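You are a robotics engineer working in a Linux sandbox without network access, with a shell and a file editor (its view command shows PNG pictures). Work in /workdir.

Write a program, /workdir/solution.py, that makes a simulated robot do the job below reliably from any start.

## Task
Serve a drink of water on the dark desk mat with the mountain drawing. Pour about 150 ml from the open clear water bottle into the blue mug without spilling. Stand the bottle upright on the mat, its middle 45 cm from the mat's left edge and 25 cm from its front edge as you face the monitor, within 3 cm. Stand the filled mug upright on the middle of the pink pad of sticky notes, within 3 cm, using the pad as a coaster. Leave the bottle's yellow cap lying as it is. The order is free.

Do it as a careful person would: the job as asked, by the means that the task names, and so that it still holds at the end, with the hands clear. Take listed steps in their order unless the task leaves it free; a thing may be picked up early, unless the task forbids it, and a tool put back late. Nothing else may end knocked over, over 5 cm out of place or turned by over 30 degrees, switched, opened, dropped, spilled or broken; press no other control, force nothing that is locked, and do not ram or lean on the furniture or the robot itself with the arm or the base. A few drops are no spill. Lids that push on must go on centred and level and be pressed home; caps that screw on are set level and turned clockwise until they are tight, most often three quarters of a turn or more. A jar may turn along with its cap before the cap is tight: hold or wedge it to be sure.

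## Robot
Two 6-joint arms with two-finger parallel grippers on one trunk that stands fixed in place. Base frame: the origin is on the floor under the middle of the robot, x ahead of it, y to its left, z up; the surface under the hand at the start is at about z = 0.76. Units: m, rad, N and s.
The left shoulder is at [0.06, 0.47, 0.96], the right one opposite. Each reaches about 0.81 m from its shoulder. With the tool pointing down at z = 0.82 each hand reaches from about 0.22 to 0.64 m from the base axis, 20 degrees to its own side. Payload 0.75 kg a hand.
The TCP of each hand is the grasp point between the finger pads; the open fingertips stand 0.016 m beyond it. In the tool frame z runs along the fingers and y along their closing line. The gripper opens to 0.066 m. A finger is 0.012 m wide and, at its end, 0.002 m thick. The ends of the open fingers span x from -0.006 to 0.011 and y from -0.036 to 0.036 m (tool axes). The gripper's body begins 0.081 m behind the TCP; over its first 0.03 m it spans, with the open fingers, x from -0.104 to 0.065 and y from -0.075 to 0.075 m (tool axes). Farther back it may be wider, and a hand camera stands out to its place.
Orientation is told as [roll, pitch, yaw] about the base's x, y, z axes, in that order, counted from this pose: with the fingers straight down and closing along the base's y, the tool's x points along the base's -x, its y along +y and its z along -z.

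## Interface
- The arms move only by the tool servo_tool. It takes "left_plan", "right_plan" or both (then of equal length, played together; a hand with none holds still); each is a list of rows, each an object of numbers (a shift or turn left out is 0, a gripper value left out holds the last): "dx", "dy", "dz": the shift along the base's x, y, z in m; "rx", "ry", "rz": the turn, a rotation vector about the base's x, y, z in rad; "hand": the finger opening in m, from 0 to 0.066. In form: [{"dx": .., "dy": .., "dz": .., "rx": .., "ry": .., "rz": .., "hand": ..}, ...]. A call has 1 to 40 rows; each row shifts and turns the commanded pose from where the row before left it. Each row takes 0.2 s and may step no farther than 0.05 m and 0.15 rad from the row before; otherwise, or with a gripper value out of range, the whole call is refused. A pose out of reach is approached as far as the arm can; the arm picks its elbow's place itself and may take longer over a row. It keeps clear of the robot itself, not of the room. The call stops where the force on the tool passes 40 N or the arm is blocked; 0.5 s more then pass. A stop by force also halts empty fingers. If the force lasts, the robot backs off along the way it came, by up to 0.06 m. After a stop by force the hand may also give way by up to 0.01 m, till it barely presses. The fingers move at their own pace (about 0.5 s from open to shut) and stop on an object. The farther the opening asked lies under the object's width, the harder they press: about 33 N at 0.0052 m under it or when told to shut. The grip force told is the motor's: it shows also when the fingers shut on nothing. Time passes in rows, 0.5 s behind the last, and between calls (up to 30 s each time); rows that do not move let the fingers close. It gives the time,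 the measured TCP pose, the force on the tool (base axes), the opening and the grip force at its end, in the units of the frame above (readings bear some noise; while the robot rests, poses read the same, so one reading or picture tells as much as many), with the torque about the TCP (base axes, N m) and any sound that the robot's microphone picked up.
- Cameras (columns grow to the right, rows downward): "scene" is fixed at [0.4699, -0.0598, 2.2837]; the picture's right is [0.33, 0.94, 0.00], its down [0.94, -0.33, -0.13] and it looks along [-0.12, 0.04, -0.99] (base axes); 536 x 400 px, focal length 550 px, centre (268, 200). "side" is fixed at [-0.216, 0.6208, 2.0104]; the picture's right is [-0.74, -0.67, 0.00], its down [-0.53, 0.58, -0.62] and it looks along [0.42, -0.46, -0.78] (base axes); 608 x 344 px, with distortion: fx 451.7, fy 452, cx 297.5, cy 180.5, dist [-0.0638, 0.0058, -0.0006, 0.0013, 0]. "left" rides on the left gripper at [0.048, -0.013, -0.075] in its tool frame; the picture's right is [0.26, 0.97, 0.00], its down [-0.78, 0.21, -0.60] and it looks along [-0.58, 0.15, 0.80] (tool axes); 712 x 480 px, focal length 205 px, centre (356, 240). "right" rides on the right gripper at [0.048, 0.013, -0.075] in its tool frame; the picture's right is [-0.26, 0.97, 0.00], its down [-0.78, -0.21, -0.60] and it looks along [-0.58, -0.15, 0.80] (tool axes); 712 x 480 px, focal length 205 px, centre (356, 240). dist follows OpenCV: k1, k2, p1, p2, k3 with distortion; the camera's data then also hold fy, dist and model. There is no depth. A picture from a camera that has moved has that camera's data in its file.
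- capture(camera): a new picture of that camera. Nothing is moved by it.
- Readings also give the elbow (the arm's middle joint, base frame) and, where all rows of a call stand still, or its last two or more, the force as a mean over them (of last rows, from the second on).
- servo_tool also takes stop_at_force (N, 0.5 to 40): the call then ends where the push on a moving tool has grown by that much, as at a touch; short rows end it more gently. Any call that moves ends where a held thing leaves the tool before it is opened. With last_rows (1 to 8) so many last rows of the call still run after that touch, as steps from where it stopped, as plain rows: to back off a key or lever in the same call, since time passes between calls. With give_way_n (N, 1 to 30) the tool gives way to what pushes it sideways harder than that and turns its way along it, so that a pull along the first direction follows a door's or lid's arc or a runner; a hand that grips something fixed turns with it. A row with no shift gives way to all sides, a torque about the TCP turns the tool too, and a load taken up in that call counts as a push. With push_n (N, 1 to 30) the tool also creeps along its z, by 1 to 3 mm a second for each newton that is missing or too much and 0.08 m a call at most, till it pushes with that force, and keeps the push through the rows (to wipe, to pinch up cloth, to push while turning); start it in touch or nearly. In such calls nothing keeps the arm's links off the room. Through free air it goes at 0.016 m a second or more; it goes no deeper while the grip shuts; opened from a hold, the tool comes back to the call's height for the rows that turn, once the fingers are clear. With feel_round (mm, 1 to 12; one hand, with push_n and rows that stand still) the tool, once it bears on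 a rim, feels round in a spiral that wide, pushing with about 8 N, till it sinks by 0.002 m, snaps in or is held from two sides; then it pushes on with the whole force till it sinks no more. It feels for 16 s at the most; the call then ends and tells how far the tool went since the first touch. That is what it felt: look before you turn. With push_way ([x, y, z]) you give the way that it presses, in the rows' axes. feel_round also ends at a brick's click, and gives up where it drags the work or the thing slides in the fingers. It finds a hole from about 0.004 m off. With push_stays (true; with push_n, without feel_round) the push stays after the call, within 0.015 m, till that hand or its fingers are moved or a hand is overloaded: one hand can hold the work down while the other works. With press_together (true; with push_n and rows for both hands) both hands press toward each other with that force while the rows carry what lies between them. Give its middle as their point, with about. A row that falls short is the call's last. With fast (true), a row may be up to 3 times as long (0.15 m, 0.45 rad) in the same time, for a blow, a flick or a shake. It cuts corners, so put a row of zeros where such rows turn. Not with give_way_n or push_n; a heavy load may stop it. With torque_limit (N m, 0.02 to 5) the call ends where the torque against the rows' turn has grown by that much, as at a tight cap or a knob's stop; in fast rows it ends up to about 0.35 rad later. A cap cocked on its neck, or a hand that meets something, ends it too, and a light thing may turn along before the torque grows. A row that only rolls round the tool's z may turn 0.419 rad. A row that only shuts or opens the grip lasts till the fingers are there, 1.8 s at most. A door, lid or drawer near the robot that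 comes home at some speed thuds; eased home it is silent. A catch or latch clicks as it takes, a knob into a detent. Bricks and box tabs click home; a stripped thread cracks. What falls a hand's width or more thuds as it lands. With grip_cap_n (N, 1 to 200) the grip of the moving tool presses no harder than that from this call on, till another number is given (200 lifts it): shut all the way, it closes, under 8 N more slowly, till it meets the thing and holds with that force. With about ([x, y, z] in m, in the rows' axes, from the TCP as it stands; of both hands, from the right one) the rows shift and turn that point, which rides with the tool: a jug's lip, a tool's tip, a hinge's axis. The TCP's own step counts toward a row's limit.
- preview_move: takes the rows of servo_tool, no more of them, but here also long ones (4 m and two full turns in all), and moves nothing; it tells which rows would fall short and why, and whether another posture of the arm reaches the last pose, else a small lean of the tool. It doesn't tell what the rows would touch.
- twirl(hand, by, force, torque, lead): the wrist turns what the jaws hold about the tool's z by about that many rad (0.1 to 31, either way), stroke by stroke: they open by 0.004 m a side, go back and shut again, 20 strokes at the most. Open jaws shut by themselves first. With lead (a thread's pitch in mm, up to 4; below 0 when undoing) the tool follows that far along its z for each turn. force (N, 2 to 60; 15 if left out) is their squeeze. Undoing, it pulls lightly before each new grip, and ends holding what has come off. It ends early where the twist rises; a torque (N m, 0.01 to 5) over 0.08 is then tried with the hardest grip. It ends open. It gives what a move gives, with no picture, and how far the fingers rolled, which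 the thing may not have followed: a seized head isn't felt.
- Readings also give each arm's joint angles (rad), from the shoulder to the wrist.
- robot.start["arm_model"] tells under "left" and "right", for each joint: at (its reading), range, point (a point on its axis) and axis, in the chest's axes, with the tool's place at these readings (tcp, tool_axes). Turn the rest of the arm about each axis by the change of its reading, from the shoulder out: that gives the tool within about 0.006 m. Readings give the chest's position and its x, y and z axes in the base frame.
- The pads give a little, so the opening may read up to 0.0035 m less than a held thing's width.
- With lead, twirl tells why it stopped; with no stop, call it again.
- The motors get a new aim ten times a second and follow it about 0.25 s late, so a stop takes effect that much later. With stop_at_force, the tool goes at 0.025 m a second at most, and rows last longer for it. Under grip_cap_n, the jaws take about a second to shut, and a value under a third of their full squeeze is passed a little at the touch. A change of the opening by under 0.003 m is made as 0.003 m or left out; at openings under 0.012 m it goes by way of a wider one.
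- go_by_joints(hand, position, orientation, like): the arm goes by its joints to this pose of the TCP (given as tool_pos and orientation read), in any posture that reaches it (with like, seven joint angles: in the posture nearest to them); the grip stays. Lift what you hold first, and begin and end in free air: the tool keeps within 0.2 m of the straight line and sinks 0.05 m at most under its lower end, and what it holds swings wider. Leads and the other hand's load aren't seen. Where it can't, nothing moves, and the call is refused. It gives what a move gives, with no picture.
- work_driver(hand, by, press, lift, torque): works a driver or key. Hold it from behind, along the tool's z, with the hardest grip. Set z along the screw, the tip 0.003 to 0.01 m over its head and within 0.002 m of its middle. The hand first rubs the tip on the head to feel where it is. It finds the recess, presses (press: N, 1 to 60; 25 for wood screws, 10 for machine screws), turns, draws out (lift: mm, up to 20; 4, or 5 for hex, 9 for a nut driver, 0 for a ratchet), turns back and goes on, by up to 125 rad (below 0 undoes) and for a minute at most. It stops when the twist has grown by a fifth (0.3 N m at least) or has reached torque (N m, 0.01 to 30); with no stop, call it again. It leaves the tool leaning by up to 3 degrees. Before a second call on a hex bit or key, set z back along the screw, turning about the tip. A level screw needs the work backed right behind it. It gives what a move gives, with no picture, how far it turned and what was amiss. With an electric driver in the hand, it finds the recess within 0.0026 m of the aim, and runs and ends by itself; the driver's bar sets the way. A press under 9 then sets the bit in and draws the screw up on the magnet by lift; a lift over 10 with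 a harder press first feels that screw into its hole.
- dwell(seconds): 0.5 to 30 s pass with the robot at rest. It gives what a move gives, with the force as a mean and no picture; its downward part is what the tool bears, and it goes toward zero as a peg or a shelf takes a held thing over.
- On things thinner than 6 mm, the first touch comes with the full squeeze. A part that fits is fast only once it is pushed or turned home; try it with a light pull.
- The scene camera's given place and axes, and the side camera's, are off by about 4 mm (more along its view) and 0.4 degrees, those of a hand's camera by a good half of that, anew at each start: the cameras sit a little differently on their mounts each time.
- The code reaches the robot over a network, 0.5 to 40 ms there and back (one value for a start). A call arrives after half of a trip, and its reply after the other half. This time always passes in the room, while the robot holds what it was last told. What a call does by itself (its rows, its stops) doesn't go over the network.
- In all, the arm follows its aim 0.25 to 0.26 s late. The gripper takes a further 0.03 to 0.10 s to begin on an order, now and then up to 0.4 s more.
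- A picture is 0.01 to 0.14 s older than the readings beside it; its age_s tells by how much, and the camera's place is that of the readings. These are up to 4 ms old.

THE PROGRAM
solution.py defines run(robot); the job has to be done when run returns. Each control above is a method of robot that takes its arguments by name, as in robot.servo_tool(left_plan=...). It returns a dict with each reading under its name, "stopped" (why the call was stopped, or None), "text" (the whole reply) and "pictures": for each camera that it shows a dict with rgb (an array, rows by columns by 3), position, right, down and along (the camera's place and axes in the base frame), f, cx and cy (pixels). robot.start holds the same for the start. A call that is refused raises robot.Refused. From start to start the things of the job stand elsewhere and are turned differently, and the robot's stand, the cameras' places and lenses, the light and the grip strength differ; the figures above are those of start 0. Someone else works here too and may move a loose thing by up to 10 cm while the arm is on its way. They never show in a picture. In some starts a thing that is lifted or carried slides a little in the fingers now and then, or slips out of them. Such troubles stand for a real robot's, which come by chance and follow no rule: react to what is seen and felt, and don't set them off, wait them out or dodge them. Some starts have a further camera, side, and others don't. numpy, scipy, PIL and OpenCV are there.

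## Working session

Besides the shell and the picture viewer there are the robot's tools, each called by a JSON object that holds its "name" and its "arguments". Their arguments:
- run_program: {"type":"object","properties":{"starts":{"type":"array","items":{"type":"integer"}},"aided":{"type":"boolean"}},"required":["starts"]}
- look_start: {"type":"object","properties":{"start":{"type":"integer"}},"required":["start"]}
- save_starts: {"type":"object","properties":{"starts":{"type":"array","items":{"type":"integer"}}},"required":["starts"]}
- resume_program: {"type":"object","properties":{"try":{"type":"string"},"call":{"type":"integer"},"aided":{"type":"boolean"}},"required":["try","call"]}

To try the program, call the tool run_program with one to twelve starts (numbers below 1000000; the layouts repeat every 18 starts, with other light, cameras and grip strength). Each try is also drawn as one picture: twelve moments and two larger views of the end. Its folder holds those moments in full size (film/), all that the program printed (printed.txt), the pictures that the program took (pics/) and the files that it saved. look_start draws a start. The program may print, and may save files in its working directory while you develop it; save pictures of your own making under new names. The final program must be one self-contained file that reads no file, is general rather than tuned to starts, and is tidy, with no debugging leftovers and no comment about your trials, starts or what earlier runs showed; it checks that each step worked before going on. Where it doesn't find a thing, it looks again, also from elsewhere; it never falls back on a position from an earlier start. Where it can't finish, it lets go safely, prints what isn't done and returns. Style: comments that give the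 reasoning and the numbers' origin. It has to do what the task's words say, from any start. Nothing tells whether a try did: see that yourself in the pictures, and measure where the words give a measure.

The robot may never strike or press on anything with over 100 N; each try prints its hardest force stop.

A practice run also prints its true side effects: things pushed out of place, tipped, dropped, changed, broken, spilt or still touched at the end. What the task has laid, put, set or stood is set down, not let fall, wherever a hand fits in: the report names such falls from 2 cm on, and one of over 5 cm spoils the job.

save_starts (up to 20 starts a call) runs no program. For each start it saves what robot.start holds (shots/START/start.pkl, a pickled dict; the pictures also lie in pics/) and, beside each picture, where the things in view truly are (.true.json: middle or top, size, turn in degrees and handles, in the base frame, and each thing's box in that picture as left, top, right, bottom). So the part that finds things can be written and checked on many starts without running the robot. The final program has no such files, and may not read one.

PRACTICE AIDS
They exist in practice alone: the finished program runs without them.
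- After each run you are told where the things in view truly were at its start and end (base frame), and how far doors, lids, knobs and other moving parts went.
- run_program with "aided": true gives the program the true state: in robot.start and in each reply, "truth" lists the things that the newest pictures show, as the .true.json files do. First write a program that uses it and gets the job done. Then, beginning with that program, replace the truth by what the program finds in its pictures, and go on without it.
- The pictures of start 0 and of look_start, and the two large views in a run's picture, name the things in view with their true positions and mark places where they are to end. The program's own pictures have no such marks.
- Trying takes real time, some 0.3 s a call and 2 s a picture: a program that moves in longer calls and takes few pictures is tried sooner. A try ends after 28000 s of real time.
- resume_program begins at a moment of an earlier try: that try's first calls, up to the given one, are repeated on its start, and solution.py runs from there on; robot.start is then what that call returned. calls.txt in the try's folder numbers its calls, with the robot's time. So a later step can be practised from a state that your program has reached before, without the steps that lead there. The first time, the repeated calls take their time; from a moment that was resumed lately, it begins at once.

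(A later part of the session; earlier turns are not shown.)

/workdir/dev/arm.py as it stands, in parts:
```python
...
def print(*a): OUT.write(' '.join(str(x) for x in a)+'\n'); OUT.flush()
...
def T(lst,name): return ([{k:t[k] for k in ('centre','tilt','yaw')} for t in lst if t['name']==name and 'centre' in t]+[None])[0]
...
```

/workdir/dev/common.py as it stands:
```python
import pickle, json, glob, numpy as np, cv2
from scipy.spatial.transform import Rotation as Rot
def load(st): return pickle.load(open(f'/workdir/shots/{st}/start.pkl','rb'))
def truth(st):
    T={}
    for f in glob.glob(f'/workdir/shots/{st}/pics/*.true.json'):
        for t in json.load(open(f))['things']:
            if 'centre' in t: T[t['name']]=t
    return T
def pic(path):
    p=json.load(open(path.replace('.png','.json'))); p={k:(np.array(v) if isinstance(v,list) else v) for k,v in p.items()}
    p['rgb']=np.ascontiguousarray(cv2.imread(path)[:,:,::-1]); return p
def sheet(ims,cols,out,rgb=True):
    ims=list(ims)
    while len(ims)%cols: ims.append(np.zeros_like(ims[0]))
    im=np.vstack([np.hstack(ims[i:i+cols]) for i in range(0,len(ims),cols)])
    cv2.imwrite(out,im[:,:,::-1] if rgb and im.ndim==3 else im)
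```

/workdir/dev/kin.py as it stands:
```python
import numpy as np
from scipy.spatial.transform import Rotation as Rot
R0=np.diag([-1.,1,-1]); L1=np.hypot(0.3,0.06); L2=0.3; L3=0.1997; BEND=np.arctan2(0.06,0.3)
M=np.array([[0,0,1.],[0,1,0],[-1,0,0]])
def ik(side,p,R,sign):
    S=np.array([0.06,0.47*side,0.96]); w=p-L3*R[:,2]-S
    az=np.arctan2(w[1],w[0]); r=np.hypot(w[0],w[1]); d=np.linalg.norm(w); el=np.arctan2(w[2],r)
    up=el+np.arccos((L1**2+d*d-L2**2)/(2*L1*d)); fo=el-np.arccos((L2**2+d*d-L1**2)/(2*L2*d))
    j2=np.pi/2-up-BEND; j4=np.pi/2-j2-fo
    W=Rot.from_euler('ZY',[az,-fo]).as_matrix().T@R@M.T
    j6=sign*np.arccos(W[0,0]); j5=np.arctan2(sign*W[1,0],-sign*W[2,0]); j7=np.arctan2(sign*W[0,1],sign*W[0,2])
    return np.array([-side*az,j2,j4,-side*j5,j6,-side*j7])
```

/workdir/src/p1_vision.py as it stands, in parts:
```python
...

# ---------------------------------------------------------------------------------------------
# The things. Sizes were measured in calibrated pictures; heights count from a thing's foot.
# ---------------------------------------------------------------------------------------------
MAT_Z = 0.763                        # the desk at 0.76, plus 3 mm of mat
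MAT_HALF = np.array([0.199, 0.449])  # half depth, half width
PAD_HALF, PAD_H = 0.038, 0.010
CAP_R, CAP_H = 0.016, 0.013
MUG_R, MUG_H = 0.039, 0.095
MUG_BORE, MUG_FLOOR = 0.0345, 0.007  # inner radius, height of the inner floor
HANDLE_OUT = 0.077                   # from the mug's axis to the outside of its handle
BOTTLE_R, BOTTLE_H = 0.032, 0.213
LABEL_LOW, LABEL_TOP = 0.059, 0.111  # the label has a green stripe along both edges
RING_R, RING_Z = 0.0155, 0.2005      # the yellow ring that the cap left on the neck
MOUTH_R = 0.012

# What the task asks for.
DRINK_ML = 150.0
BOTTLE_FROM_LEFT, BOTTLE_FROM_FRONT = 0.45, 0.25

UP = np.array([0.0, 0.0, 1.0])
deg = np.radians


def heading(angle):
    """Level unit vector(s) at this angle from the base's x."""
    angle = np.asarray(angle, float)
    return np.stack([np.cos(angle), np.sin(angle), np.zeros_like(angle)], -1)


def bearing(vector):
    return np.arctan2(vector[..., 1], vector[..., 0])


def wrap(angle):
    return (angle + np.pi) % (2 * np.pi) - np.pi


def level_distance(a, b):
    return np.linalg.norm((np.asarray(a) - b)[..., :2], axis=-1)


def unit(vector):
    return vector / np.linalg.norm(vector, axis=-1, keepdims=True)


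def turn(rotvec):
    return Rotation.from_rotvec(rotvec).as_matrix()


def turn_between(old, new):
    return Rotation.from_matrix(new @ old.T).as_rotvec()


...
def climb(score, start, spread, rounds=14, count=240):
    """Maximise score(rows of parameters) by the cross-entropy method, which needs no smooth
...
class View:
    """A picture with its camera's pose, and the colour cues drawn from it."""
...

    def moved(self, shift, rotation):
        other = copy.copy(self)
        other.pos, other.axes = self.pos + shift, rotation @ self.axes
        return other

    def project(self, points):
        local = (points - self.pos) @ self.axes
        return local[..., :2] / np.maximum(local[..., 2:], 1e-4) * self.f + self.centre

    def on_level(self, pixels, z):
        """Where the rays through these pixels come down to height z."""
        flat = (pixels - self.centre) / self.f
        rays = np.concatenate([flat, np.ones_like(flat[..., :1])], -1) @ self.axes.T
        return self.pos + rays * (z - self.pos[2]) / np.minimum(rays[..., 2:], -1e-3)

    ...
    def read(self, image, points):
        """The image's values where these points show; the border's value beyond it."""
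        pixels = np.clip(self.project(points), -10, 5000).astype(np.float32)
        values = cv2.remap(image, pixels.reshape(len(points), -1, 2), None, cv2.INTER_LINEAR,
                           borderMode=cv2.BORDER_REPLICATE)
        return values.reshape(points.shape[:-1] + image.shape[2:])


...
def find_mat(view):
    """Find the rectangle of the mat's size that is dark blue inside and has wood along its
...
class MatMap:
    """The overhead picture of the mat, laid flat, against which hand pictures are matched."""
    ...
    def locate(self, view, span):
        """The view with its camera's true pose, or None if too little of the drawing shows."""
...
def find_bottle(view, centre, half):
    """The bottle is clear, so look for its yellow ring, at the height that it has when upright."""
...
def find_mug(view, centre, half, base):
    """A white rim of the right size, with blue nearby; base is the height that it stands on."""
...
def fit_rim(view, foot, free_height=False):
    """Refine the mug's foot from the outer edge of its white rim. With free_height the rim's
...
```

View /workdir/v/a.png

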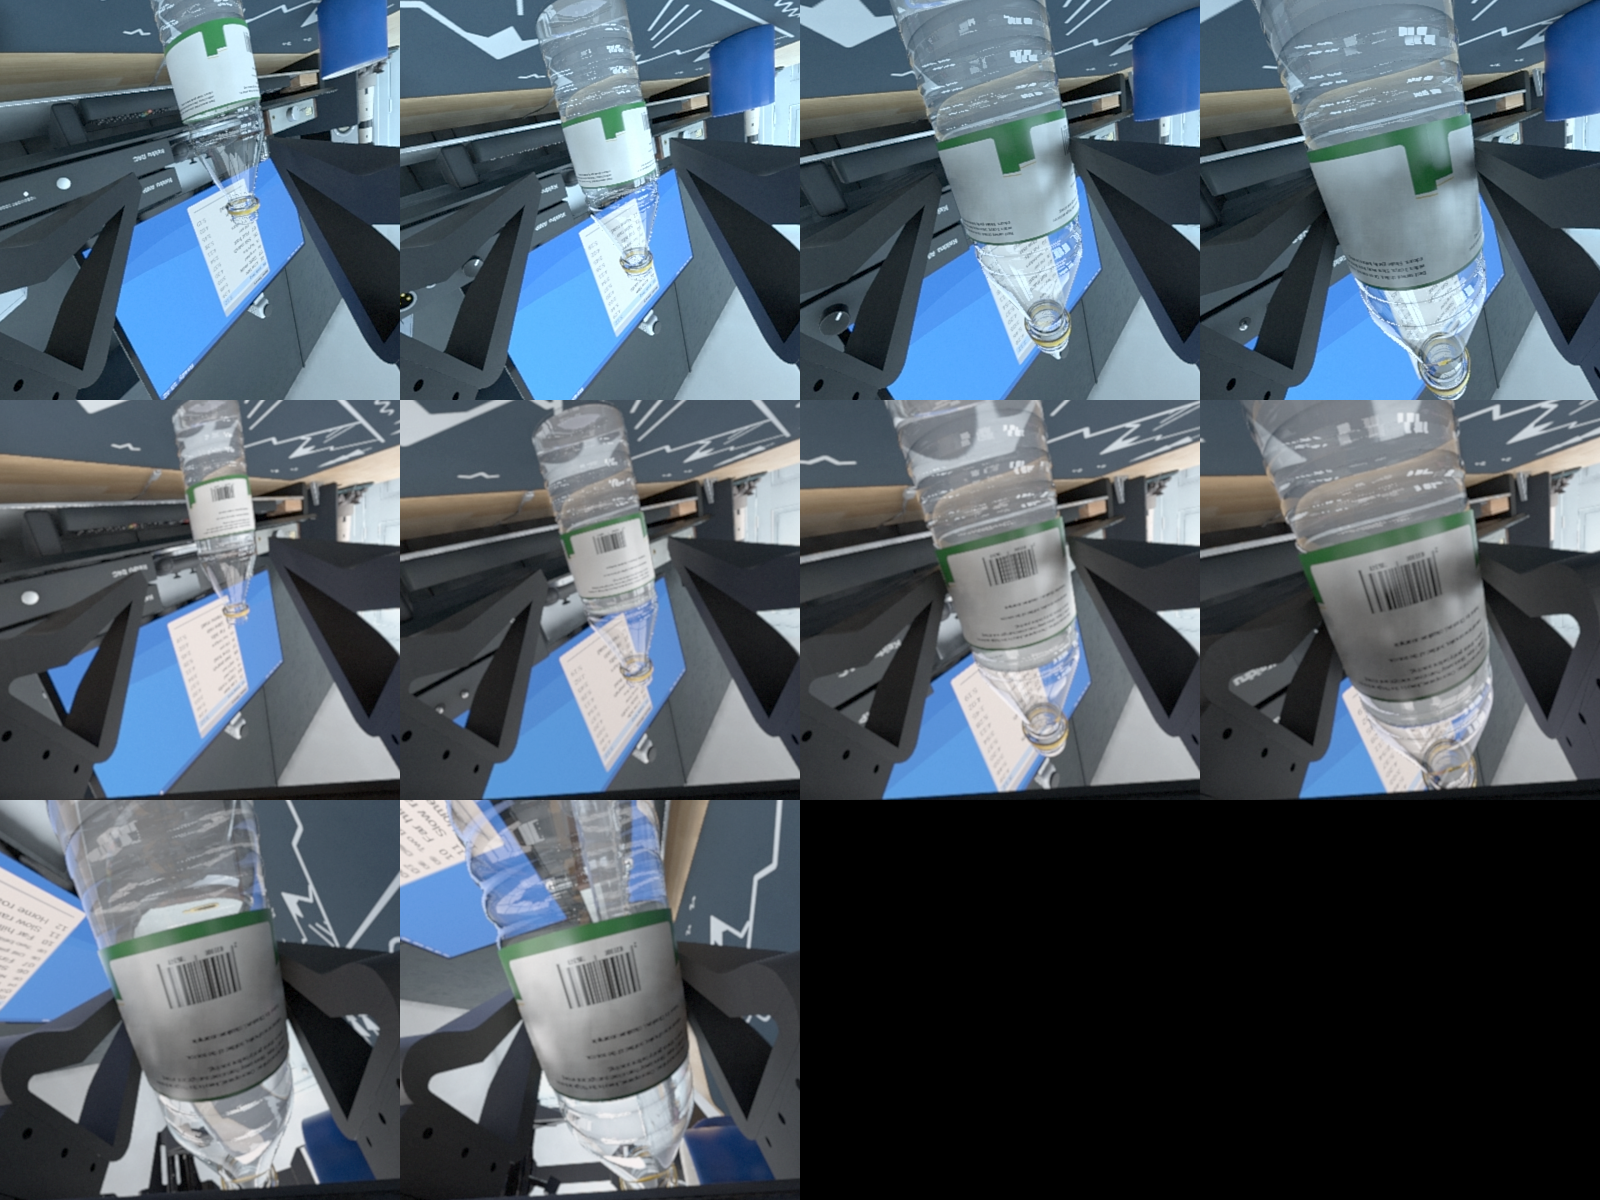

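```bash
cd /workdir/dev && cat > j1.py <<'E'
from common import *
import sys,time; sys.path.insert(0,'../src')
from p1_vision import *
from kin import ik,R0
np.set_printoptions(precision=1,suppress=True,linewidth=200)
print({(truth(st)['sticky notes']['foot_top_z'][0]) for st in range(18)})
for run in ('004_start5','005_start0'):
  L=pickle.load(open(f'../runs/{run}/log.pkl','rb'))
  sc=View([e for e in L if e['cam']=='scene'][0]['pic']); mid,yaw,dz=find_mat(sc); sc=sc.moved(dz*UP,np.eye(3))
  tm=np.array(truth(int(run.split('start')[1]))['desk mat']['centre']); off=(mid-tm)*[1,1,0]; sc=sc.moved(-off,np.eye(3)); m=MatMap(sc,mid-off)
  for e in L:
    h=e['cam']
    if h in('left','right') and not (h=='left' and e['tag'].startswith('th')):
        s=e['r']; v=View(e['pic']); p=np.array(s[h+'_tool_pos']); R=Rot.from_euler('xyz',s[h+'_orientation']).as_matrix()@R0
        w=m.locate(v,8)
        if w is None: continue
        D=w.axes@v.axes.T; P=w.pos+D@(p-v.pos); q=np.array(s[h+'_joint angles']); sd=1 if h=='left' else -1
        print(run,h,e['tag'].ljust(10),(P-p)*1000,np.degrees(turn_between(v.axes,w.axes)),'tool',np.degrees(R.T@turn_between(v.axes,w.axes)),'dq',np.degrees(ik(sd,P,D@R,np.sign(q[5]))-ik(sd,p,R,np.sign(q[5]))),np.degrees(q[[0,1,3,4,5,6]]).round())
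E
python j1.py
```

```text
{0.763}
004_start5 right far        [10.1 -5.8 -0.1] [ 0.9  1.5 -2. ] tool [1.4 0.4 2.2] dq [-0.7  0.4 -1.4  0.2  1.2  2.5] [  2.   5. 155. -52. -59.  16.]
004_start5 right back0.09   [ 9.6 -5.6 -1. ] [ 0.5  1.5 -1.9] tool [1.4 0.7 2. ] dq [-0.7 -0.1 -1.2  0.3  1.6  2.5] [  6.  21. 153. -44. -69.   3.]
004_start5 right back0.06   [ 9.5 -5.8 -1.1] [ 0.5  1.6 -1.9] tool [1.4 0.7 2.1] dq [-0.8 -0.1 -1.1  0.3  1.7  2.4] [ 12.  25. 147. -39. -67.   3.]
004_start5 right back0.045  [ 9.8 -5.6 -0.8] [ 0.6  1.6 -1.9] tool [1.3 0.6 2. ] dq [-0.9 -0.  -1.2  0.2  1.6  2.4] [ 14.  25. 145. -37. -66.   4.]
004_start5 right back0.03   [10.1 -5.5 -0.9] [ 0.7  1.6 -1.8] tool [1.2 0.6 2.1] dq [-0.9  0.1 -1.3 -0.   1.6  2.5] [ 16.  26. 143. -35. -63.   5.]
004_start5 right back0.015  [10.4 -5.5 -0.7] [ 0.7  1.7 -1.7] tool [1.1 0.6 2.2] dq [-1.   0.1 -1.4 -0.3  1.7  2.7] [ 17.  26. 140. -34. -62.   6.]
004_start5 right back0      [10.6 -5.6 -0.4] [ 0.7  1.8 -1.6] tool [1.  0.7 2.2] dq [-1.1  0.  -1.4 -0.6  1.8  2.9] [ 19.  27. 137. -32. -60.   7.]
004_start5 right shut       [10.6 -5.5 -0.2] [ 0.7  1.8 -1.6] tool [1.  0.7 2.2] dq [-1.1  0.  -1.4 -0.6  1.9  2.9] [ 19.  27. 137. -32. -60.   7.]
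004_start5 right lift       [ 9.4 -5.6 -0.2] [ 0.9  1.7 -2. ] tool [1.3 0.5 2.4] dq [-0.9  0.2 -1.1  0.   1.4  2.5] [ 19.  21. 138. -36. -54.  12.]
004_start5 left hi         [-0.2  4.5 -2.5] [ 1.4  0.6 -1.3] tool [0.8 1.5 1. ] dq [-0.6  0.3 -0.6 -0.3  2.2 -1.1] [ 41.  15.  92.  27.  37. -40.]
004_start5 left empty      [-0.1  3.7 -2.5] [ 1.3  0.6 -1.4] tool [0.9 1.4 1. ] dq [-0.6  0.3 -0.6 -0.5  2.2 -0.9] [ 43.  19.  96.  33.  28. -46.]
004_start5 right th68       [ 5.7 -2.7 -5.7] [ 1.9  0.7 -2.3] tool [0.1 2.1 2.2] dq [-0.4  1.3 -2.   2.2 -0.1  0.7] [  60.   47.   98.   65.  -65. -103.]
004_start5 right th72       [ 6.8 -4.1 -4.8] [ 2.   1.8 -0.9] tool [-1.5  1.1  2.1] dq [-1.   0.  -0.5  1.   1.8  1.3] [  61.   47.   97.   68.  -69. -108.]
004_start5 left back60     [ 0.1  3.8 -2.5] [ 1.2  0.7 -1.4] tool [1.  1.4 1. ] dq [-0.6  0.3 -0.7 -0.4  2.3 -1. ] [ 42.  19.  96.  33.  28. -46.]
004_start5 left back30     [-0.4  3.7 -2.4] [ 1.2  0.6 -1.4] tool [0.9 1.4 1. ] dq [-0.6  0.2 -0.5 -0.5  2.2 -0.9] [ 42.  19.  96.  33.  28. -46.]
004_start5 left back0      [-0.2  3.6 -2.5] [ 1.3  0.6 -1.4] tool [1.  1.4 1. ] dq [-0.6  0.3 -0.6 -0.5  2.2 -0.9] [ 42.  19.  96.  33.  28. -46.]
004_start5 right up         [-2.9 -1.8  2.5] [3.1 1.8 0.5] tool [-1.5  1.   3.1] dq [-0.3 -1.6  1.9 -1.   1.9  3.8] [ 62.  42.  95.  72. -51. -46.]
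005_start0 left park       [-6.2  9.3  2.2] [ 5.9 -1.   0.2] tool [-5.9 -1.  -0.2] dq [ 1.9 -2.6  1.4 -5.  -2.1  1.9] [-25. -30. 118.   1.  93. -25.]
005_start0 right park       [3.1 4.5 6.1] [1.4 1.8 2.1] tool [-1.4  1.9 -2. ] dq [ 1.1  1.8 -2.3  0.5  2.8 -0.9] [-25. -31. 117.   1.  95. -25.]
005_start0 left overmug    [-5.  -3.7  0.1] [ 1.9 -3.9 -1.4] tool [-3.  -1.1  3.3] dq [ 2.6 -1.4  2.  -5.  -3.7  3. ] [ 30.   2. 117.  20.  38. -30.]
005_start0 left overmug2   [-5.1 -7.5  0.5] [ 1.5 -4.  -2.4] tool [-2.3 -1.7  4. ] dq [ 2.8 -0.9  1.8 -4.9 -4.1  2.8] [ 29.   6. 122.  21.  28. -30.]
005_start0 left inmug      [-6.  -7.8  0.2] [ 1.5 -3.9 -2.7] tool [-2.1 -1.7  4.2] dq [ 2.8 -0.8  1.9 -4.4 -4.3  2.3] [ 29.  12. 125.  26.  21. -35.]
005_start0 left gripmug    [-6.1 -7.9  0.2] [ 1.6 -3.9 -2.7] tool [-2.2 -1.6  4.2] dq [ 2.9 -0.8  1.8 -4.7 -4.3  2.7] [ 29.  12. 125.  27.  21. -35.]
005_start0 left liftmug    [-5.6 -7.   0.2] [ 1.7 -4.  -2.5] tool [-2.4 -1.7  4.1] dq [ 2.8 -1.   1.9 -5.  -4.2  2.9] [ 29.   7. 123.  21.  27. -29.]
005_start0 left overpad    [-12.2 -14.5   4. ] [-2.2 -3.3 -2.9] tool [ 0.1 -3.5  3.5] dq [ 2.8 -0.   0.5 -5.1 -3.6  3.5] [ 66.  14. 110.  -3.  28.  12.]
005_start0 left set        [-15.2 -15.8   3.4] [-2.2 -3.  -3.4] tool [ 0.4 -3.3  3.8] dq [ 3.   0.1  0.4 -5.3 -3.5  3.8] [ 66.  19. 109.  -5.  24.  13.]
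005_start0 left released   [-10.9 -14.7   3.3] [-1.9 -3.5 -2.8] tool [-0.7 -3.4  3.4] dq [ 2.9  0.   0.4 -4.7 -3.3  3.1] [ 66.  15. 106.  -3.  36.  11.]
005_start0 left empty      [ -6.9 -12.8   3.3] [-1.2 -4.1 -2. ] tool [-1.6 -3.1  3.2] dq [ 3.  -0.2  0.6 -4.9 -3.5  3.3] [ 58.   3. 110.   2.  41.   0.]
005_start0 right far        [ 5.  -7.6 -5.2] [-2.8 -0.   0.1] tool [ 0.4  2.1 -1.8] dq [-1.7 -0.2 -0.4 -2.   2.4 -0.9] [ 33.  12. 146. -19. -51.   6.]
005_start0 right back0.09   [ 6.2 -5.8 -6.9] [-2.7 -0.1  0. ] tool [ 0.5  2.  -1.7] dq [-1.2  0.3 -0.7 -1.2  2.3 -1.3] [ 36.  28. 133. -18. -56.   9.]
005_start0 right H0         [ 6.6 -5.7 -7.9] [-2.8 -0.4  0.1] tool [ 0.4  2.1 -1.8] dq [-1.1  0.3 -0.4 -1.5  2.1 -0.9] [ 49.  29. 117. -14. -42.  10.]
005_start0 left H0         [ -7.1 -12.5   3.3] [-1.1 -4.1 -2. ] tool [-1.6 -3.   3.2] dq [ 3.  -0.2  0.6 -5.  -3.4  3.4] [ 58.   2. 110.   2.  41.   0.]
005_start0 right H62        [ 5.7 -4.6 -8.3] [-2.7  0.4  0.5] tool [-2.2  0.8 -1.5] dq [-1.3  0.1 -0.2 -1.9  2.5 -0.4] [ 54.  29. 117.   8. -49. -65.]
005_start0 left H62        [ -7.4 -12.1   3.1] [-1.2 -4.2 -2.1] tool [-1.6 -3.1  3.2] dq [ 3.  -0.3  0.8 -5.  -3.6  3.3] [ 58.   2. 110.   2.  41.   0.]
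005_start0 right H68        [ 5.5 -3.  -8.9] [-2.9  0.6  0.4] tool [-2.3  0.7 -1.7] dq [-1.1  0.1 -0.2 -1.1  2.6 -1.3] [ 60.  38. 116.  21. -62. -76.]
005_start0 left H68        [ -7.1 -12.5   3.2] [-1.1 -4.1 -2. ] tool [-1.6 -3.1  3.2] dq [ 3.  -0.2  0.6 -5.  -3.4  3.4] [ 58.   2. 110.   2.  41.   0.]
005_start0 right pour       [ 5.8 -3.5 -8.9] [-2.9  0.5  0.3] tool [-2.4 -0.3 -1.8] dq [-1.2  0.1  0.1 -1.3  2.4 -1.2] [ 59.  38. 116.  19. -67. -98.]
005_start0 left after68    [ -7.2 -12.2   3.1] [-1.1 -4.1 -2. ] tool [-1.6 -3.1  3.2] dq [ 3.  -0.3  0.8 -5.  -3.6  3.4] [ 58.   2. 110.   2.  41.   0.]
005_start0 left after0     [ -7.2 -12.4   3.2] [-1.1 -4.1 -2. ] tool [-1.6 -3.1  3.2] dq [ 3.  -0.2  0.7 -5.1 -3.5  3.4] [ 58.   2. 110.   2.  41.   0.]
005_start0 right up         [ 5.1 -4.7 -7.6] [-3.  -0.3  0.3] tool [ 0.3  2.2 -2. ] dq [-0.9  0.3 -0.4 -1.   2.3 -1.5] [ 52.  27. 118.  -2. -37.   2.]
005_start0 right overgoal   [ 7.3 -4.6 -6.9] [-2.8 -0.4 -0.2] tool [ 0.6  2.1 -1.8] dq [-0.8  0.4 -0.9 -1.5  2.4 -0.7] [ 41.  31. 111. -25. -41.  17.]
005_start0 right set        [ 5.3 -8.  -5.9] [-3.  -0.5 -0.6] tool [ 1.1  2.3 -1.8] dq [-0.8 -0.3  0.2 -0.3  2.4 -1.7] [ 42.  39. 107. -24. -45.  15.]
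005_start0 right away       [ 7.3 -6.1 -7.1] [-2.7 -0.5 -0.1] tool [ 0.6  2.  -1.7] dq [-1.2  0.3 -0.7 -1.1  2.3 -1.3] [ 38.  36. 125. -25. -56.  11.]
005_start0 left end        [ -7.1 -12.5   3.2] [-1.1 -4.1 -2. ] tool [-1.6 -3.1  3.2] dq [ 3.  -0.2  0.7 -5.  -3.5  3.4] [ 58.   2. 110.   2.  41.   0.]
```

```bash
cd /workdir && python - <<'E'
s=open('src/p1_vision.py').read()
s=s.replace('''    def moved(self, shift, rotation):
        other = copy.copy(self)
        other.pos, other.axes = self.pos + shift, rotation @ self.axes
        return other
''','''    def placed(self, pos, axes):
        other = copy.copy(self)
        other.pos, other.axes = pos, axes
        return other

    def moved(self, shift, rotation):
        return self.placed(self.pos + shift, rotation @ self.axes)
''')
s+='''

# ---------------------------------------------------------------------------------------------
# Close looks with the hands' cameras. A thing's pose is here a pair (foot, axis).
# ---------------------------------------------------------------------------------------------
def mount_error(views):
    """How far a hand's camera sits from its told place. The views, placed in the tool frame,
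    show the open fingers, whose outline is known; 2 mm matter when the bottle has 1.5 to spare."""
    edges = np.array([[(-0.0027, 0.0331, 0.0075), (-0.0200, 0.0378, -0.0395)],   # along the pad
                      [(0.0105, 0.0377, 0.0085), (0.0161, 0.0520, -0.0215)]])    # along the back
    points = np.vstack([np.linspace(*edge, 30) for edge in edges])
    across = np.repeat([(0, -0.0005, 0), (0.0004, 0.0003, 0)], 30, axis=0)
    points, across = (np.vstack([part, part * [1, -1, 1]]) for part in (points, across))
    images = [np.log(cv2.GaussianBlur(view.rgb, (0, 0), 0.7) + 10) for view in views]

    def score(shifts):
        at = points - shifts[:, None]
        steps = [view.read(image, at + across) - view.read(image, at - across)
                 for view, image in zip(views, images)]
        contrast = np.sqrt(np.linalg.norm(steps, axis=-1)).mean((0, 2))
        return contrast - 0.004 * np.sum((shifts / 0.002) ** 2, 1)

    return climb(score, np.zeros(3), np.full(3, 0.002))[0]


def on_thing(view, thing, angle, radius, height):
    """Points in cylinder coordinates about a thing's axis; angle 0 faces the camera."""
    foot, axis = thing
    side = unit(np.cross(axis, view.pos - foot))
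    angle, radius, height = (v.reshape(-1, 1) for v in np.broadcast_arrays(angle, radius, height))
    return foot + radius * (np.cos(angle) * np.cross(side, axis) + np.sin(angle) * side) + height * axis


def fit_marks(view, cue, thing, on, off, shift, tilt):
    """Shift and tilt a thing, by about the given amounts, until the cue shows at its points on
    and not at its points off. Returns its pose and the mean contrast reached."""
    foot, axis = thing
    pivot = foot + axis * (np.mean(on - foot, 0) @ axis)
    hinges = np.linalg.svd(axis[None])[2][1:]
    spread = np.r_[np.broadcast_to(shift, 3), tilt, tilt] + 1e-6

    def score(tries):
        turned = turn(tries[:, 3:] @ hinges).transpose(0, 2, 1)
        on_cue, off_cue = (view.read(cue, pivot + tries[:, None, :3] + (points - pivot) @ turned)
                           for points in (on, off))
        return on_cue.mean(1) - off_cue.mean(1) - 0.002 * np.sum((tries / spread) ** 2, 1)

    best, quality = climb(score, np.zeros(5), spread, 16, 300)
    rotation = turn(best[3:] @ hinges)
    return (pivot + best[:3] + rotation @ (foot - pivot), rotation @ axis), quality


def fit_label(view, bottle, shift, tilt):
    """The bottle's pose from the outer edges and the ends of the label's two green stripes."""
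    for inset, share in ((0.0015, 1.0), (0.0007, 0.3)):  # wide to catch, then narrow to settle
        distance = np.linalg.norm(np.cross(view.pos - bottle[0], bottle[1]))
        flank = np.arccos(min(LABEL_R / distance, 0.9))  # where the wall turns out of sight
        arc, ends = np.linspace(-0.8, 0.8, 25) * flank, np.repeat([-flank, flank], 12)
        on, off = (np.vstack([
            on_thing(view, bottle, arc, LABEL_R, LABEL_LOW + step),
            on_thing(view, bottle, arc, LABEL_R, LABEL_TOP - step),
            on_thing(view, bottle, ends, LABEL_R - step, np.tile(np.repeat([LABEL_LOW + 0.002, LABEL_TOP - 0.001], [8, 4]), 2))])
            for step in (inset, -inset))
        bottle, quality = fit_marks(view, view.green, bottle, on, off, np.multiply(shift, share), tilt * share)
    return bottle, quality


def fit_ring(view, bottle):
    """Shift the tilted bottle to where its yellow ring shows."""
    around = np.linspace(0, 2 * np.pi, 40, endpoint=False)
    on = on_thing(view, bottle, around, RING_R, RING_Z)
    off = on_thing(view, bottle, around, RING_R + np.array([[-0.005], [0.004]]), RING_Z)
    return fit_marks(view, view.yellow, bottle, on, off, 0.006, 0.0)


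def fit_held_mug(view, mug):
    """The pose of the mug in the fingers, from the outer edge of its rim."""
    around = np.linspace(0, 2 * np.pi, 90, endpoint=False)
    for inset, shift, tilt in ((0.002, 0.004, 0.1), (0.0007, 0.0015, 0.03)):
        on, off = (on_thing(view, mug, around, MUG_R - step, MUG_H) for step in (inset, -inset))
        mug, quality = fit_marks(view, view.red, mug, on, off, shift, tilt)
    return mug, quality


def water_in_mug(view, foot):
    """Millilitres in the mug, or None while no water line shows. Water tints the white wall
    behind it blue-green by about 7 %, so the far wall is unrolled and searched for a level
    step in tint. The median around the wall ignores the stream and the bottle's mouth."""
    cell, band = 0.0005, 10
    heights = np.arange(MUG_FLOOR - 0.004, MUG_H, cell)
    ways = heading(bearing(foot - view.pos) + deg(np.arange(-70, 71, 2)))
    wall = foot + ways * MUG_BORE + heights[:, None, None] * UP
    in_sight = level_distance(view.on_level(view.project(wall), foot[2] + MUG_H), foot) < MUG_BORE - 0.001
    in_sight |= heights[:, None] > MUG_H - 0.01
    r, g, b = cv2.split(cv2.blur(view.read(view.rgb, wall), (3, 1)) + 5)
    total = np.cumsum(np.log((g + b) / 2 / r), 0)
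    steps = (2 * total[band:-band] - total[:-2 * band] - total[2 * band:]) / band
    steps = np.array([np.median(row[seen]) if seen.sum() > 15 else 0.0
                      for row, seen in zip(steps, in_sight[:-2 * band])])
    best = steps.argmax()
    depth = heights[best + band] + cell / 2 - MUG_FLOOR
    return np.pi * MUG_BORE ** 2 * depth * 1e6, steps[best]
'''
s=s.replace("LABEL_LOW, LABEL_TOP = 0.059, 0.111  #","LABEL_R = 0.0315\nLABEL_LOW, LABEL_TOP = 0.059, 0.111  #")
open('src/p1_vision.py','w').write(s)
E
cd dev && cat > b2.py <<'E'
from common import *
import sys,time; sys.path.insert(0,'../src')
from p1_vision import *
import p1_vision as P1
np.set_printoptions(precision=1,suppress=True,linewidth=200)
R0=np.diag([-1.,1,-1]); ims=[]
def tool(e):
    h=e['cam']; s=e['r']; return np.array(s[h+'_tool_pos']),Rot.from_euler('xyz',s[h+'_orientation']).as_matrix()@R0
def draw(v,pts,box):
    im=cv2.resize((255*(v.rgb/255.)**0.7).astype(np.uint8),None,fx=2,fy=2,interpolation=cv2.INTER_CUBIC)
    for p in (v.project(pts)+.5)*2: cv2.circle(im,(int(p[0]),int(p[1])),1,(255,0,0),-1)
    c=(v.project(pts).mean(0)*2).astype(int); im=np.pad(im,((box,box),(box,box),(0,0)))
    ims.append(cv2.resize(im[c[1]:c[1]+2*box,c[0]:c[0]+2*box],(360,360)))
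A=np.linspace(0,6.28,40)
for run in ('004_start5','005_start0'):
  L=pickle.load(open(f'../runs/{run}/log.pkl','rb')); st=int(run.split('start')[1]); T=truth(st)
  sc=View([e for e in L if e['cam']=='scene'][0]['pic']); mid,yaw,dz=find_mat(sc); sc=sc.moved(dz*UP,np.eye(3))
  tm=np.array(T['desk mat']['centre']); off=(mid-tm)*[1,1,0]; sc=sc.moved(-off,np.eye(3)); m=MatMap(sc,mid-off)
  b=np.array(T['water bottle']['centre']); b[2]=MAT_Z; fix={}; held=None
  for h in ('left','right'):
      vs=[]
      for e in [e for e in L if e['cam']==h and e['r'][h+'_gripper_width']>0.065][:2]:
          p,R=tool(e); v=View(e['pic']); vs.append(v.placed(R.T@(v.pos-p),R.T@v.axes))
      print(h,'mount',[mount_error([v])*1000 for v in vs],mount_error(vs)*1000)
  for e in L:
    h=e['cam']
    if h not in('left','right'): continue
    v=View(e['pic']); p,R=tool(e); tag=e['tag']
    w=m.locate(v,8) if not (h=='left' and tag.startswith('th') and h in fix) and not (h=='right' and held is not None) else None
    if w is not None: D=w.axes@v.axes.T; fix[h]=(w.pos+D@(p-v.pos)-p,D)
    if h not in fix: continue
    sh,D=fix[h]; w=v.placed(p+sh+D@(v.pos-p),D@v.axes); p,R=p+sh,D@R
    t0=time.time()
    if h=='right' and (tag=='far' or tag.startswith('back')):
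        (f,u),q=fit_label(w,(b+[0.004,-0.005,0],UP),(0.008,0.008,0.003),0.0); print(run,tag,'label',(f-b)*1000,round(q,2),round(time.time()-t0,2))
        if tag in('far','back0.03'): draw(w,np.vstack([on_thing(w,(f,u),A,P1.LABEL_R,z) for z in (LABEL_LOW,LABEL_TOP)]),170)
    elif h=='right' and tag not in('park','open','away'):
        if held is None: held=(R.T@(b-p),R.T@UP)
        g=(p+R@held[0],R@held[1]); (f,u),q=fit_label(w,g,0.004,0.06); print(run,tag,'held',R.T@(f+0.09*u-p)*1000,np.degrees(R.T@np.cross(g[1],u)),round(q,2)); bot=(f,u)
        if tag in('shut','H68','th80'): draw(w,np.vstack([on_thing(w,(f,u),A,P1.LABEL_R,z) for z in (LABEL_LOW,LABEL_TOP)]),200)
    if h=='left' and tag in('gripmug','liftmug','overpad','set'):
        g=(p+R[:,1]*0.0365-UP*0.085+np.cross(R[:,1],UP)*0.0,UP); (f,u),q=fit_held_mug(w,g); t=[t for t in e['truth'] if t['name']=='mug']
        print(tag,'mug',(f-g[0])*1000,np.degrees(np.arccos(u[2])),round(q,2),t and t[0]['tilt']); draw(w,on_thing(w,(f,u),A,MUG_R,MUG_H),220)
    if h=='left' and tag=='empty':
        mug,q=find_mug(w,w.on_level(np.array([356,130.]),0.86),0.15,0.01*(st==0)); mug,q2=fit_rim(w,mug); print('mug',mug*1000,q,q2)
    if h=='left' and (tag=='empty' or tag[:2] in('th','H6','af','en','ba')):
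        mug,q2=fit_rim(w,mug); o=f'{run} {tag} rim {q2:.2f} water {np.round(water_in_mug(w,mug),3).tolist()}'
        t=[t for t in e['truth'] if t['name']=='water bottle']
        if t and t[0]['tilt']>55:
            pr,Rr=tool(dict(cam='right',r=e['r'])); pr,Rr=pr+fix['right'][0],fix['right'][1]@Rr; g=(pr+Rr@held[0],Rr@held[1])
            (f,u),q=fit_ring(w,g); o+=f' ring {(f-g[0])*1000} {q:.2f}'
            if tag in('H68','th86c','th80'): draw(w,on_thing(w,(f,u),A[::2],RING_R,RING_Z),70)
        print(o)
sheet(ims,4,'/workdir/v/a.png')
E
python b2.py
```

```text
left mount [array([ 1. ,  1.2, -0.4]), array([0.7, 1.2, 0.1])] [ 0.8  1.2 -0.3]
right mount [array([-1.8,  1.1,  1. ]), array([-1.6,  1.1,  1.5])] [-1.7  1.1  1.4]
004_start5 far label [5.3 6.6 0.8] 0.39 0.05
004_start5 back0.09 label [-2.2 -2.4  4.4] 0.45 0.05
004_start5 back0.06 label [-0.6 -1.5  4.2] 0.49 0.05
004_start5 back0.045 label [-0.7 -1.   4.2] 0.51 0.05
004_start5 back0.03 label [ 0.3 -0.5  4.2] 0.51 0.05
004_start5 back0.015 label [0.9 0.5 4.1] 0.51 0.05
004_start5 back0 label [3.6 3.6 4.4] 0.47 0.05
004_start5 shut held [-5.2 -2.1  0.2] [-0.4  1.1  1.2] 0.49
004_start5 lift held [-5.1 -2.4 -0.6] [-0.5 -0.   1.5] 0.5
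mug [432.8  20.4 763. ] 0.9453959465026855 0.725
004_start5 empty rim 0.71 water [98.156, 0.007]
004_start5 th0 held [-4.3 -2.5 -1. ] [-0.8  1.1  2.5] 0.57
004_start5 th30 held [-5.6 -3.3 -0.4] [-0.8 -1.5  2.5] 0.44
004_start5 th50 held [-8.8 -3.7  6.3] [-0.4 -2.4  1.1] 0.44
004_start5 th60 held [-5.1  2.8 -0.9] [-0.5  1.6  1.6] 0.37
004_start5 th64 rim 0.74 water [28.979, 0.01] ring [ 2.1 -7.  -1.9] 0.52
004_start5 th64 held [-5.9  2.4 -1.1] [-0.5  0.4  1.8] 0.38
004_start5 th64b rim 0.77 water [57.024, 0.008] ring [ 1.7 -7.  -1.7] 0.54
004_start5 th66 rim 0.77 water [184.16, 0.006] ring [ 7.3 -8.6 -1.5] 0.49
004_start5 th66 held [-9.8 -2.7  3.5] [-0.6 -3.7  1.8] 0.44
004_start5 th66b rim 0.77 water [57.024, 0.009] ring [ 7.2 -8.6 -1.6] 0.48
004_start5 th68 rim 0.79 water [83.199, 0.005] ring [ 7.1 -7.4 -0.5] 0.52
004_start5 th68 held [-8.3 -2.5 -0.8] [-0.4 -3.   1.1] 0.41
004_start5 th68b rim 0.78 water [86.938, 0.007] ring [ 6.8 -7.4 -0.5] 0.51
004_start5 th70 rim 0.78 water [38.328, 0.008] ring [ 6.7 -6.6 -0.1] 0.47
004_start5 th70 held [-10.   -1.9  -0.3] [-0.5 -5.3  1.6] 0.46
004_start5 th70b rim 0.80 water [68.242, 0.007] ring [ 7.2 -8.4 -0.4] 0.49
004_start5 th72 rim 0.78 water [57.024, 0.013] ring [ 7.3 -9.  -0.9] 0.46
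004_start5 th72 held [-8.9 -2.2 -0.4] [-0.6 -4.7  1.9] 0.48
004_start5 th72b rim 0.80 water [45.806, 0.01] ring [ 7.2 -8.9 -0.8] 0.46
004_start5 th74 rim 0.81 water [57.024, 0.007] ring [ 7.1 -9.6 -0.1] 0.46
004_start5 th74 held [-9.3 -2.9 -1. ] [-0.7 -5.1  2.1] 0.46
004_start5 th74b rim 0.82 water [77.59, 0.006] ring [ 7.3 -8.4 -0. ] 0.45
004_start5 th76 rim 0.82 water [139.288, 0.007] ring [  7.8 -10.2   0.4] 0.47
004_start5 th76 held [-9.4 -3.2 -0.9] [-0.6 -5.4  1.8] 0.46
004_start5 th76b rim 0.81 water [68.242, 0.01] ring [ 7.5 -9.9 -0.1] 0.46
004_start5 th78 rim 0.83 water [58.894, 0.012] ring [ 7.6 -8.9 -0.5] 0.45
004_start5 th78 held [-9.3 -2.5 -0.9] [-0.5 -4.7  1.6] 0.48
004_start5 th78b rim 0.82 water [64.503, 0.014] ring [ 7.5 -8.8 -0.7] 0.45
004_start5 th80 rim 0.82 water [101.895, 0.006] ring [ 7.7 -9.  -1. ] 0.50
004_start5 th80 held [-8.6 -1.8 -1. ] [-0.5 -3.   1.5] 0.54
004_start5 th80b rim 0.84 water [17.762, 0.019] ring [ 7.5 -8.8 -1. ] 0.50
004_start5 th82 rim 0.88 water [73.851, 0.007] ring [ 7.  -6.9 -0.8] 0.54
004_start5 th82 held [-9.3 -2.3 -1.1] [-0.6 -4.3  1.8] 0.56
004_start5 th82b rim 0.88 water [79.46, 0.007] ring [ 7.5 -7.6 -1.5] 0.54
004_start5 th84 rim 0.78 water [68.242, 0.006] ring [ 7.2 -7.1 -0.7] 0.53
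004_start5 th84 held [-8.7 -2.  -0.6] [-0.4 -3.5  1.2] 0.53
004_start5 th84b rim 0.83 water [92.547, 0.005] ring [ 8.  -8.4 -1.3] 0.52
004_start5 th86 rim 0.83 water [86.938, 0.008] ring [ 8.3 -8.  -1.4] 0.52
004_start5 th86 held [-8.6 -2.8 -0.8] [-0.5 -2.5  1.7] 0.55
004_start5 th86b rim 0.78 water [111.244, 0.012] ring [ 7.9 -6.7 -0.6] 0.51
004_start5 back60 rim 0.84 water [17.762, 0.031] ring [  8.7 -11.1   0.8] 0.40
004_start5 back30 rim 0.88 water [17.762, 0.031]
004_start5 back0 rim 0.37 water [30.849, 0.01]
004_start5 up held [-2.1 -1.9 -2.1] [ 0.6  1.6 -1.8] 0.51
left mount [array([1.7, 0.4, 1.3]), array([1.9, 0.5, 0.4])] [1.8 0.5 0.9]
right mount [array([ 1.5,  1.6, -3. ]), array([ 0.5,  0.3, -3.8])] [ 0.4  0.3 -2.1]
gripmug mug [ 7.6 -7.5  7.6] 7.585298501043746 0.23 6
liftmug mug [  8.3 -15.4   0.1] 11.053355701768757 0.3 9
overpad mug [  6.  -21.3   0.5] 14.422257077102307 0.33 13
set mug [ 15.1 -20.4   7. ] 16.139303422656063 0.25 8
mug [278.7  19.5 773. ] 0.7961196899414062 0.7666666666666667
005_start0 empty rim 0.77 water [157.985, 0.009]
005_start0 far label [2.9 5.  2.2] 0.35 0.06
005_start0 back0.09 label [-5.7 -5.4  4.1] 0.42 0.06
005_start0 back0.05 label [-0.2 -0.6  4. ] 0.46 0.06
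005_start0 back0.03 label [2.8 1.3 3.9] 0.47 0.06
005_start0 back0.015 label [ 1.3 -0.3  4.3] 0.49 0.06
005_start0 back0 label [2.3 0.8 4.3] 0.5 0.05
005_start0 shut held [-4.3 -2.1 -4.7] [ 0.1  0.2 -0.4] 0.55
005_start0 lift held [-3.  -2.  -5.3] [ 0.1 -0.7 -0.2] 0.6
005_start0 H0 held [-3.8 -2.3 -5.3] [ 0.1 -1.7 -0.4] 0.63
005_start0 H62 held [-6.9 -0.8  2.9] [-0.1 -2.8  0.5] 0.45
005_start0 H62 rim 0.78 water [156.115, 0.009] ring [ 4.9 -9.6 -4.8] 0.48
005_start0 H68 held [-5.8 -1.  -1.6] [-0.2 -2.   0.5] 0.47
005_start0 H68 rim 0.83 water [152.376, 0.012] ring [ 2.3 -7.1 -6.9] 0.49
005_start0 th71 rim 0.75 water [23.371, 0.009] ring [ 3.5 -8.8 -7.4] 0.52
005_start0 th74 rim 0.74 water [154.245, 0.007] ring [ 3.8 -9.1 -8.6] 0.54
005_start0 th77 rim 0.72 water [94.417, 0.011] ring [ 4.  -9.4 -9. ] 0.56
005_start0 th77b rim 0.72 water [163.594, 0.011] ring [ 3.9 -8.9 -9.2] 0.57
005_start0 th77c rim 0.74 water [27.11, 0.009] ring [ 3.8 -9.  -9. ] 0.57
005_start0 th80 rim 0.68 water [133.679, 0.006] ring [ 4.1 -9.6 -9.6] 0.57
005_start0 th80b rim 0.70 water [163.594, 0.006] ring [ 4.2 -9.  -9.6] 0.56
005_start0 th80c rim 0.70 water [148.636, 0.008] ring [ 3.9 -9.1 -9.3] 0.57
005_start0 th83 rim 0.67 water [68.242, 0.011] ring [ 3.7 -9.4 -9.6] 0.56
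005_start0 th83b rim 0.66 water [111.244, 0.009] ring [ 3.5 -9.5 -9.7] 0.55
005_start0 th83c rim 0.63 water [25.24, 0.009] ring [ 3.6 -9.6 -9.9] 0.55
005_start0 th86 rim 0.63 water [34.588, 0.029] ring [ 3.6 -9.6 -9.7] 0.56
005_start0 th86b rim 0.59 water [55.154, 0.028] ring [ 3.5 -9.1 -9.4] 0.56
005_start0 th86c rim 0.62 water [64.503, 0.028] ring [ 2.6 -7.9 -8.1] 0.57
005_start0 th89 rim 0.65 water [73.851, 0.032] ring [ 3.2 -9.1 -9.1] 0.51
005_start0 th89b rim 0.65 water [111.244, 0.042] ring [ 2.4 -7.8 -8.2] 0.53
005_start0 th89c rim 0.66 water [135.549, 0.05] ring [ 2.6 -7.5 -8.2] 0.57
005_start0 th92 rim 0.60 water [143.027, 0.046] ring [ 3.  -7.7 -7.9] 0.53
005_start0 th92b rim 0.60 water [182.29, 0.054] ring [ 2.1 -6.5 -6.9] 0.51
005_start0 th92c rim 0.61 water [199.117, 0.049] ring [ 1.3 -5.6 -6. ] 0.54
005_start0 pour held [-4.6 -1.5 -5.4] [-0.1 -1.5  0.5] 0.56
005_start0 after68 rim 0.80 water [206.595, 0.055] ring [ 2.7 -7.6 -7.1] 0.48
005_start0 after0 rim 0.76 water [204.726, 0.06]
005_start0 up held [-3.6 -2.5 -5.6] [ 0.  -1.2 -0. ] 0.57
005_start0 overgoal held [-4.  -2.6 -5. ] [ 0.3 -2.6 -0.9] 0.58
005_start0 set held [-5.9 -3.4 -4.7] [ 0.2  1.2 -0.5] 0.37
005_start0 end rim 0.79 water [204.726, 0.057]
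```

View /workdir/v/a.png

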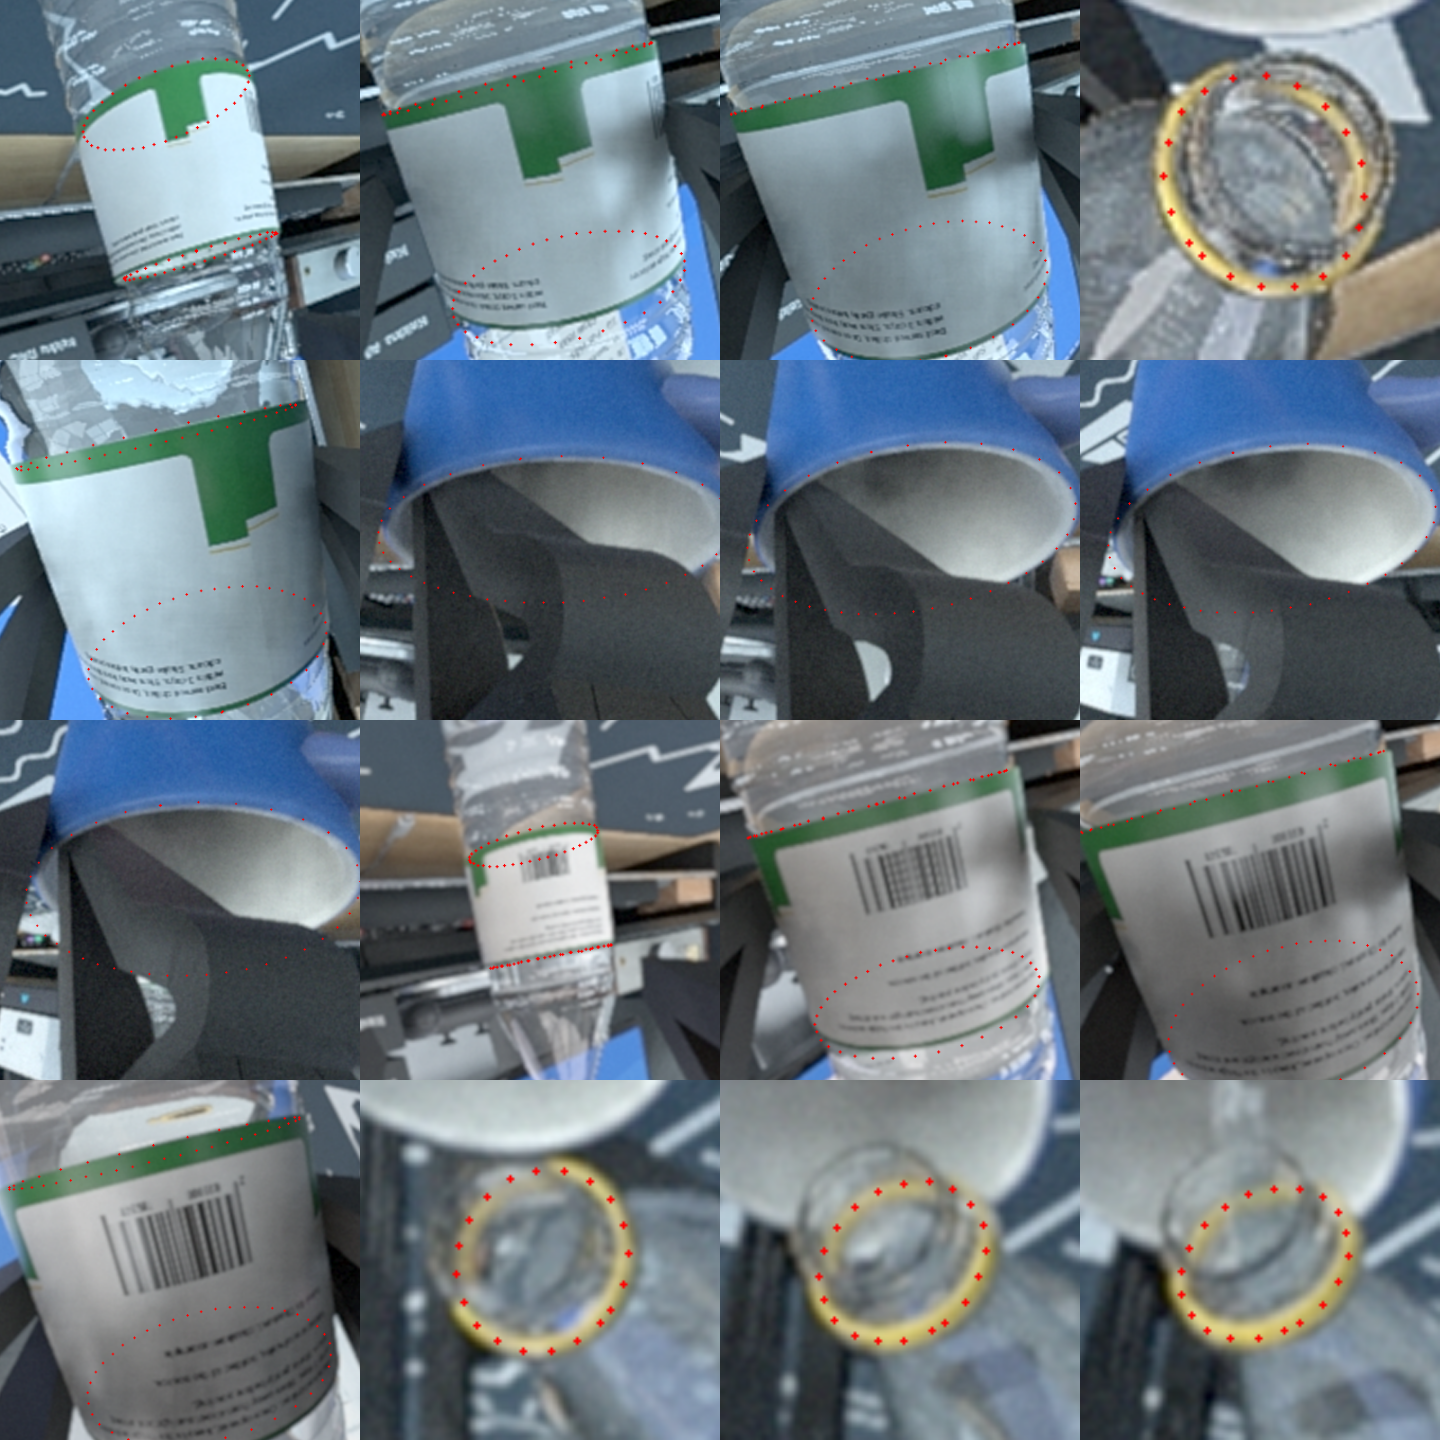

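```bash
cd /workdir/dev && cat > b3.py <<'E'
from common import *
import sys,time; sys.path.insert(0,'../src')
from p1_vision import *
np.set_printoptions(precision=1,suppress=True,linewidth=200)
ims=[]
for run in ('004_start5','005_start0'):
  L=pickle.load(open(f'../runs/{run}/log.pkl','rb')); st=int(run.split('start')[1]); T=truth(st)
  sc=View([e for e in L if e['cam']=='scene'][0]['pic']); mid,yaw,dz=find_mat(sc); sc=sc.moved(dz*UP,np.eye(3))
  tm=np.array(T['desk mat']['centre']); off=(mid-tm)*[1,1,0]; sc=sc.moved(-off,np.eye(3)); m=MatMap(sc,mid-off)
  b=np.array(T['water bottle']['centre']); b[2]=MAT_Z; print(b*1000,find_bottle(sc,b,0.02)[0]*1000)
  for e in L:
    if e['cam']=='right' and e['tag'] in('far','back0.09','back0.06','back0.03','away'):
        w=m.locate(View(e['pic']),8)
        if w is None: continue
        if e['tag']=='away': b=np.array([0.462,-0.056,MAT_Z])
        d=unit((b-w.pos)*[1,1,0]); s=np.cross(UP,d); dist=level_distance(b,w.pos)
        Z=np.arange(0.125,0.05,-0.0002); 
        front=b-d*0.0315+s*np.arange(-0.01,0.01,0.0002)[:,None]+Z[:,None,None]*UP
        fl=np.arccos(0.0315/dist); S=np.arange(-0.04,0.04,0.0002)
        side=b-d*0.0315*np.cos(fl)+s*(S*np.sin(fl))[:,None]+Z[:,None,None]*UP
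        im=np.hstack([w.read(w.rgb,front),w.read(w.rgb,side)]); im=(255*(im/255.)**0.7).astype(np.uint8)
        for z in np.arange(0.055,0.125,0.005):
            k=int((0.125-z)/0.0002); im[k,:30]=(255,0,0); cv2.putText(im,f'{z*1000:.0f}',(30,k+4),0,.4,(255,0,0))
        for x in (-0.0315,0.0315): im[::4,100+int((x+0.04)/0.0002)]=(255,0,0)
        cv2.putText(im,e['tag'],(200,20),0,.6,(255,255,0),2); ims.append(im)
sheet(ims,3,'/workdir/v/a.png')
E
python b3.py
```

```text
[ 447. -249.  763.] [ 449. -249.  763.]
[477. -94. 763.] [479. -92. 763.]
```

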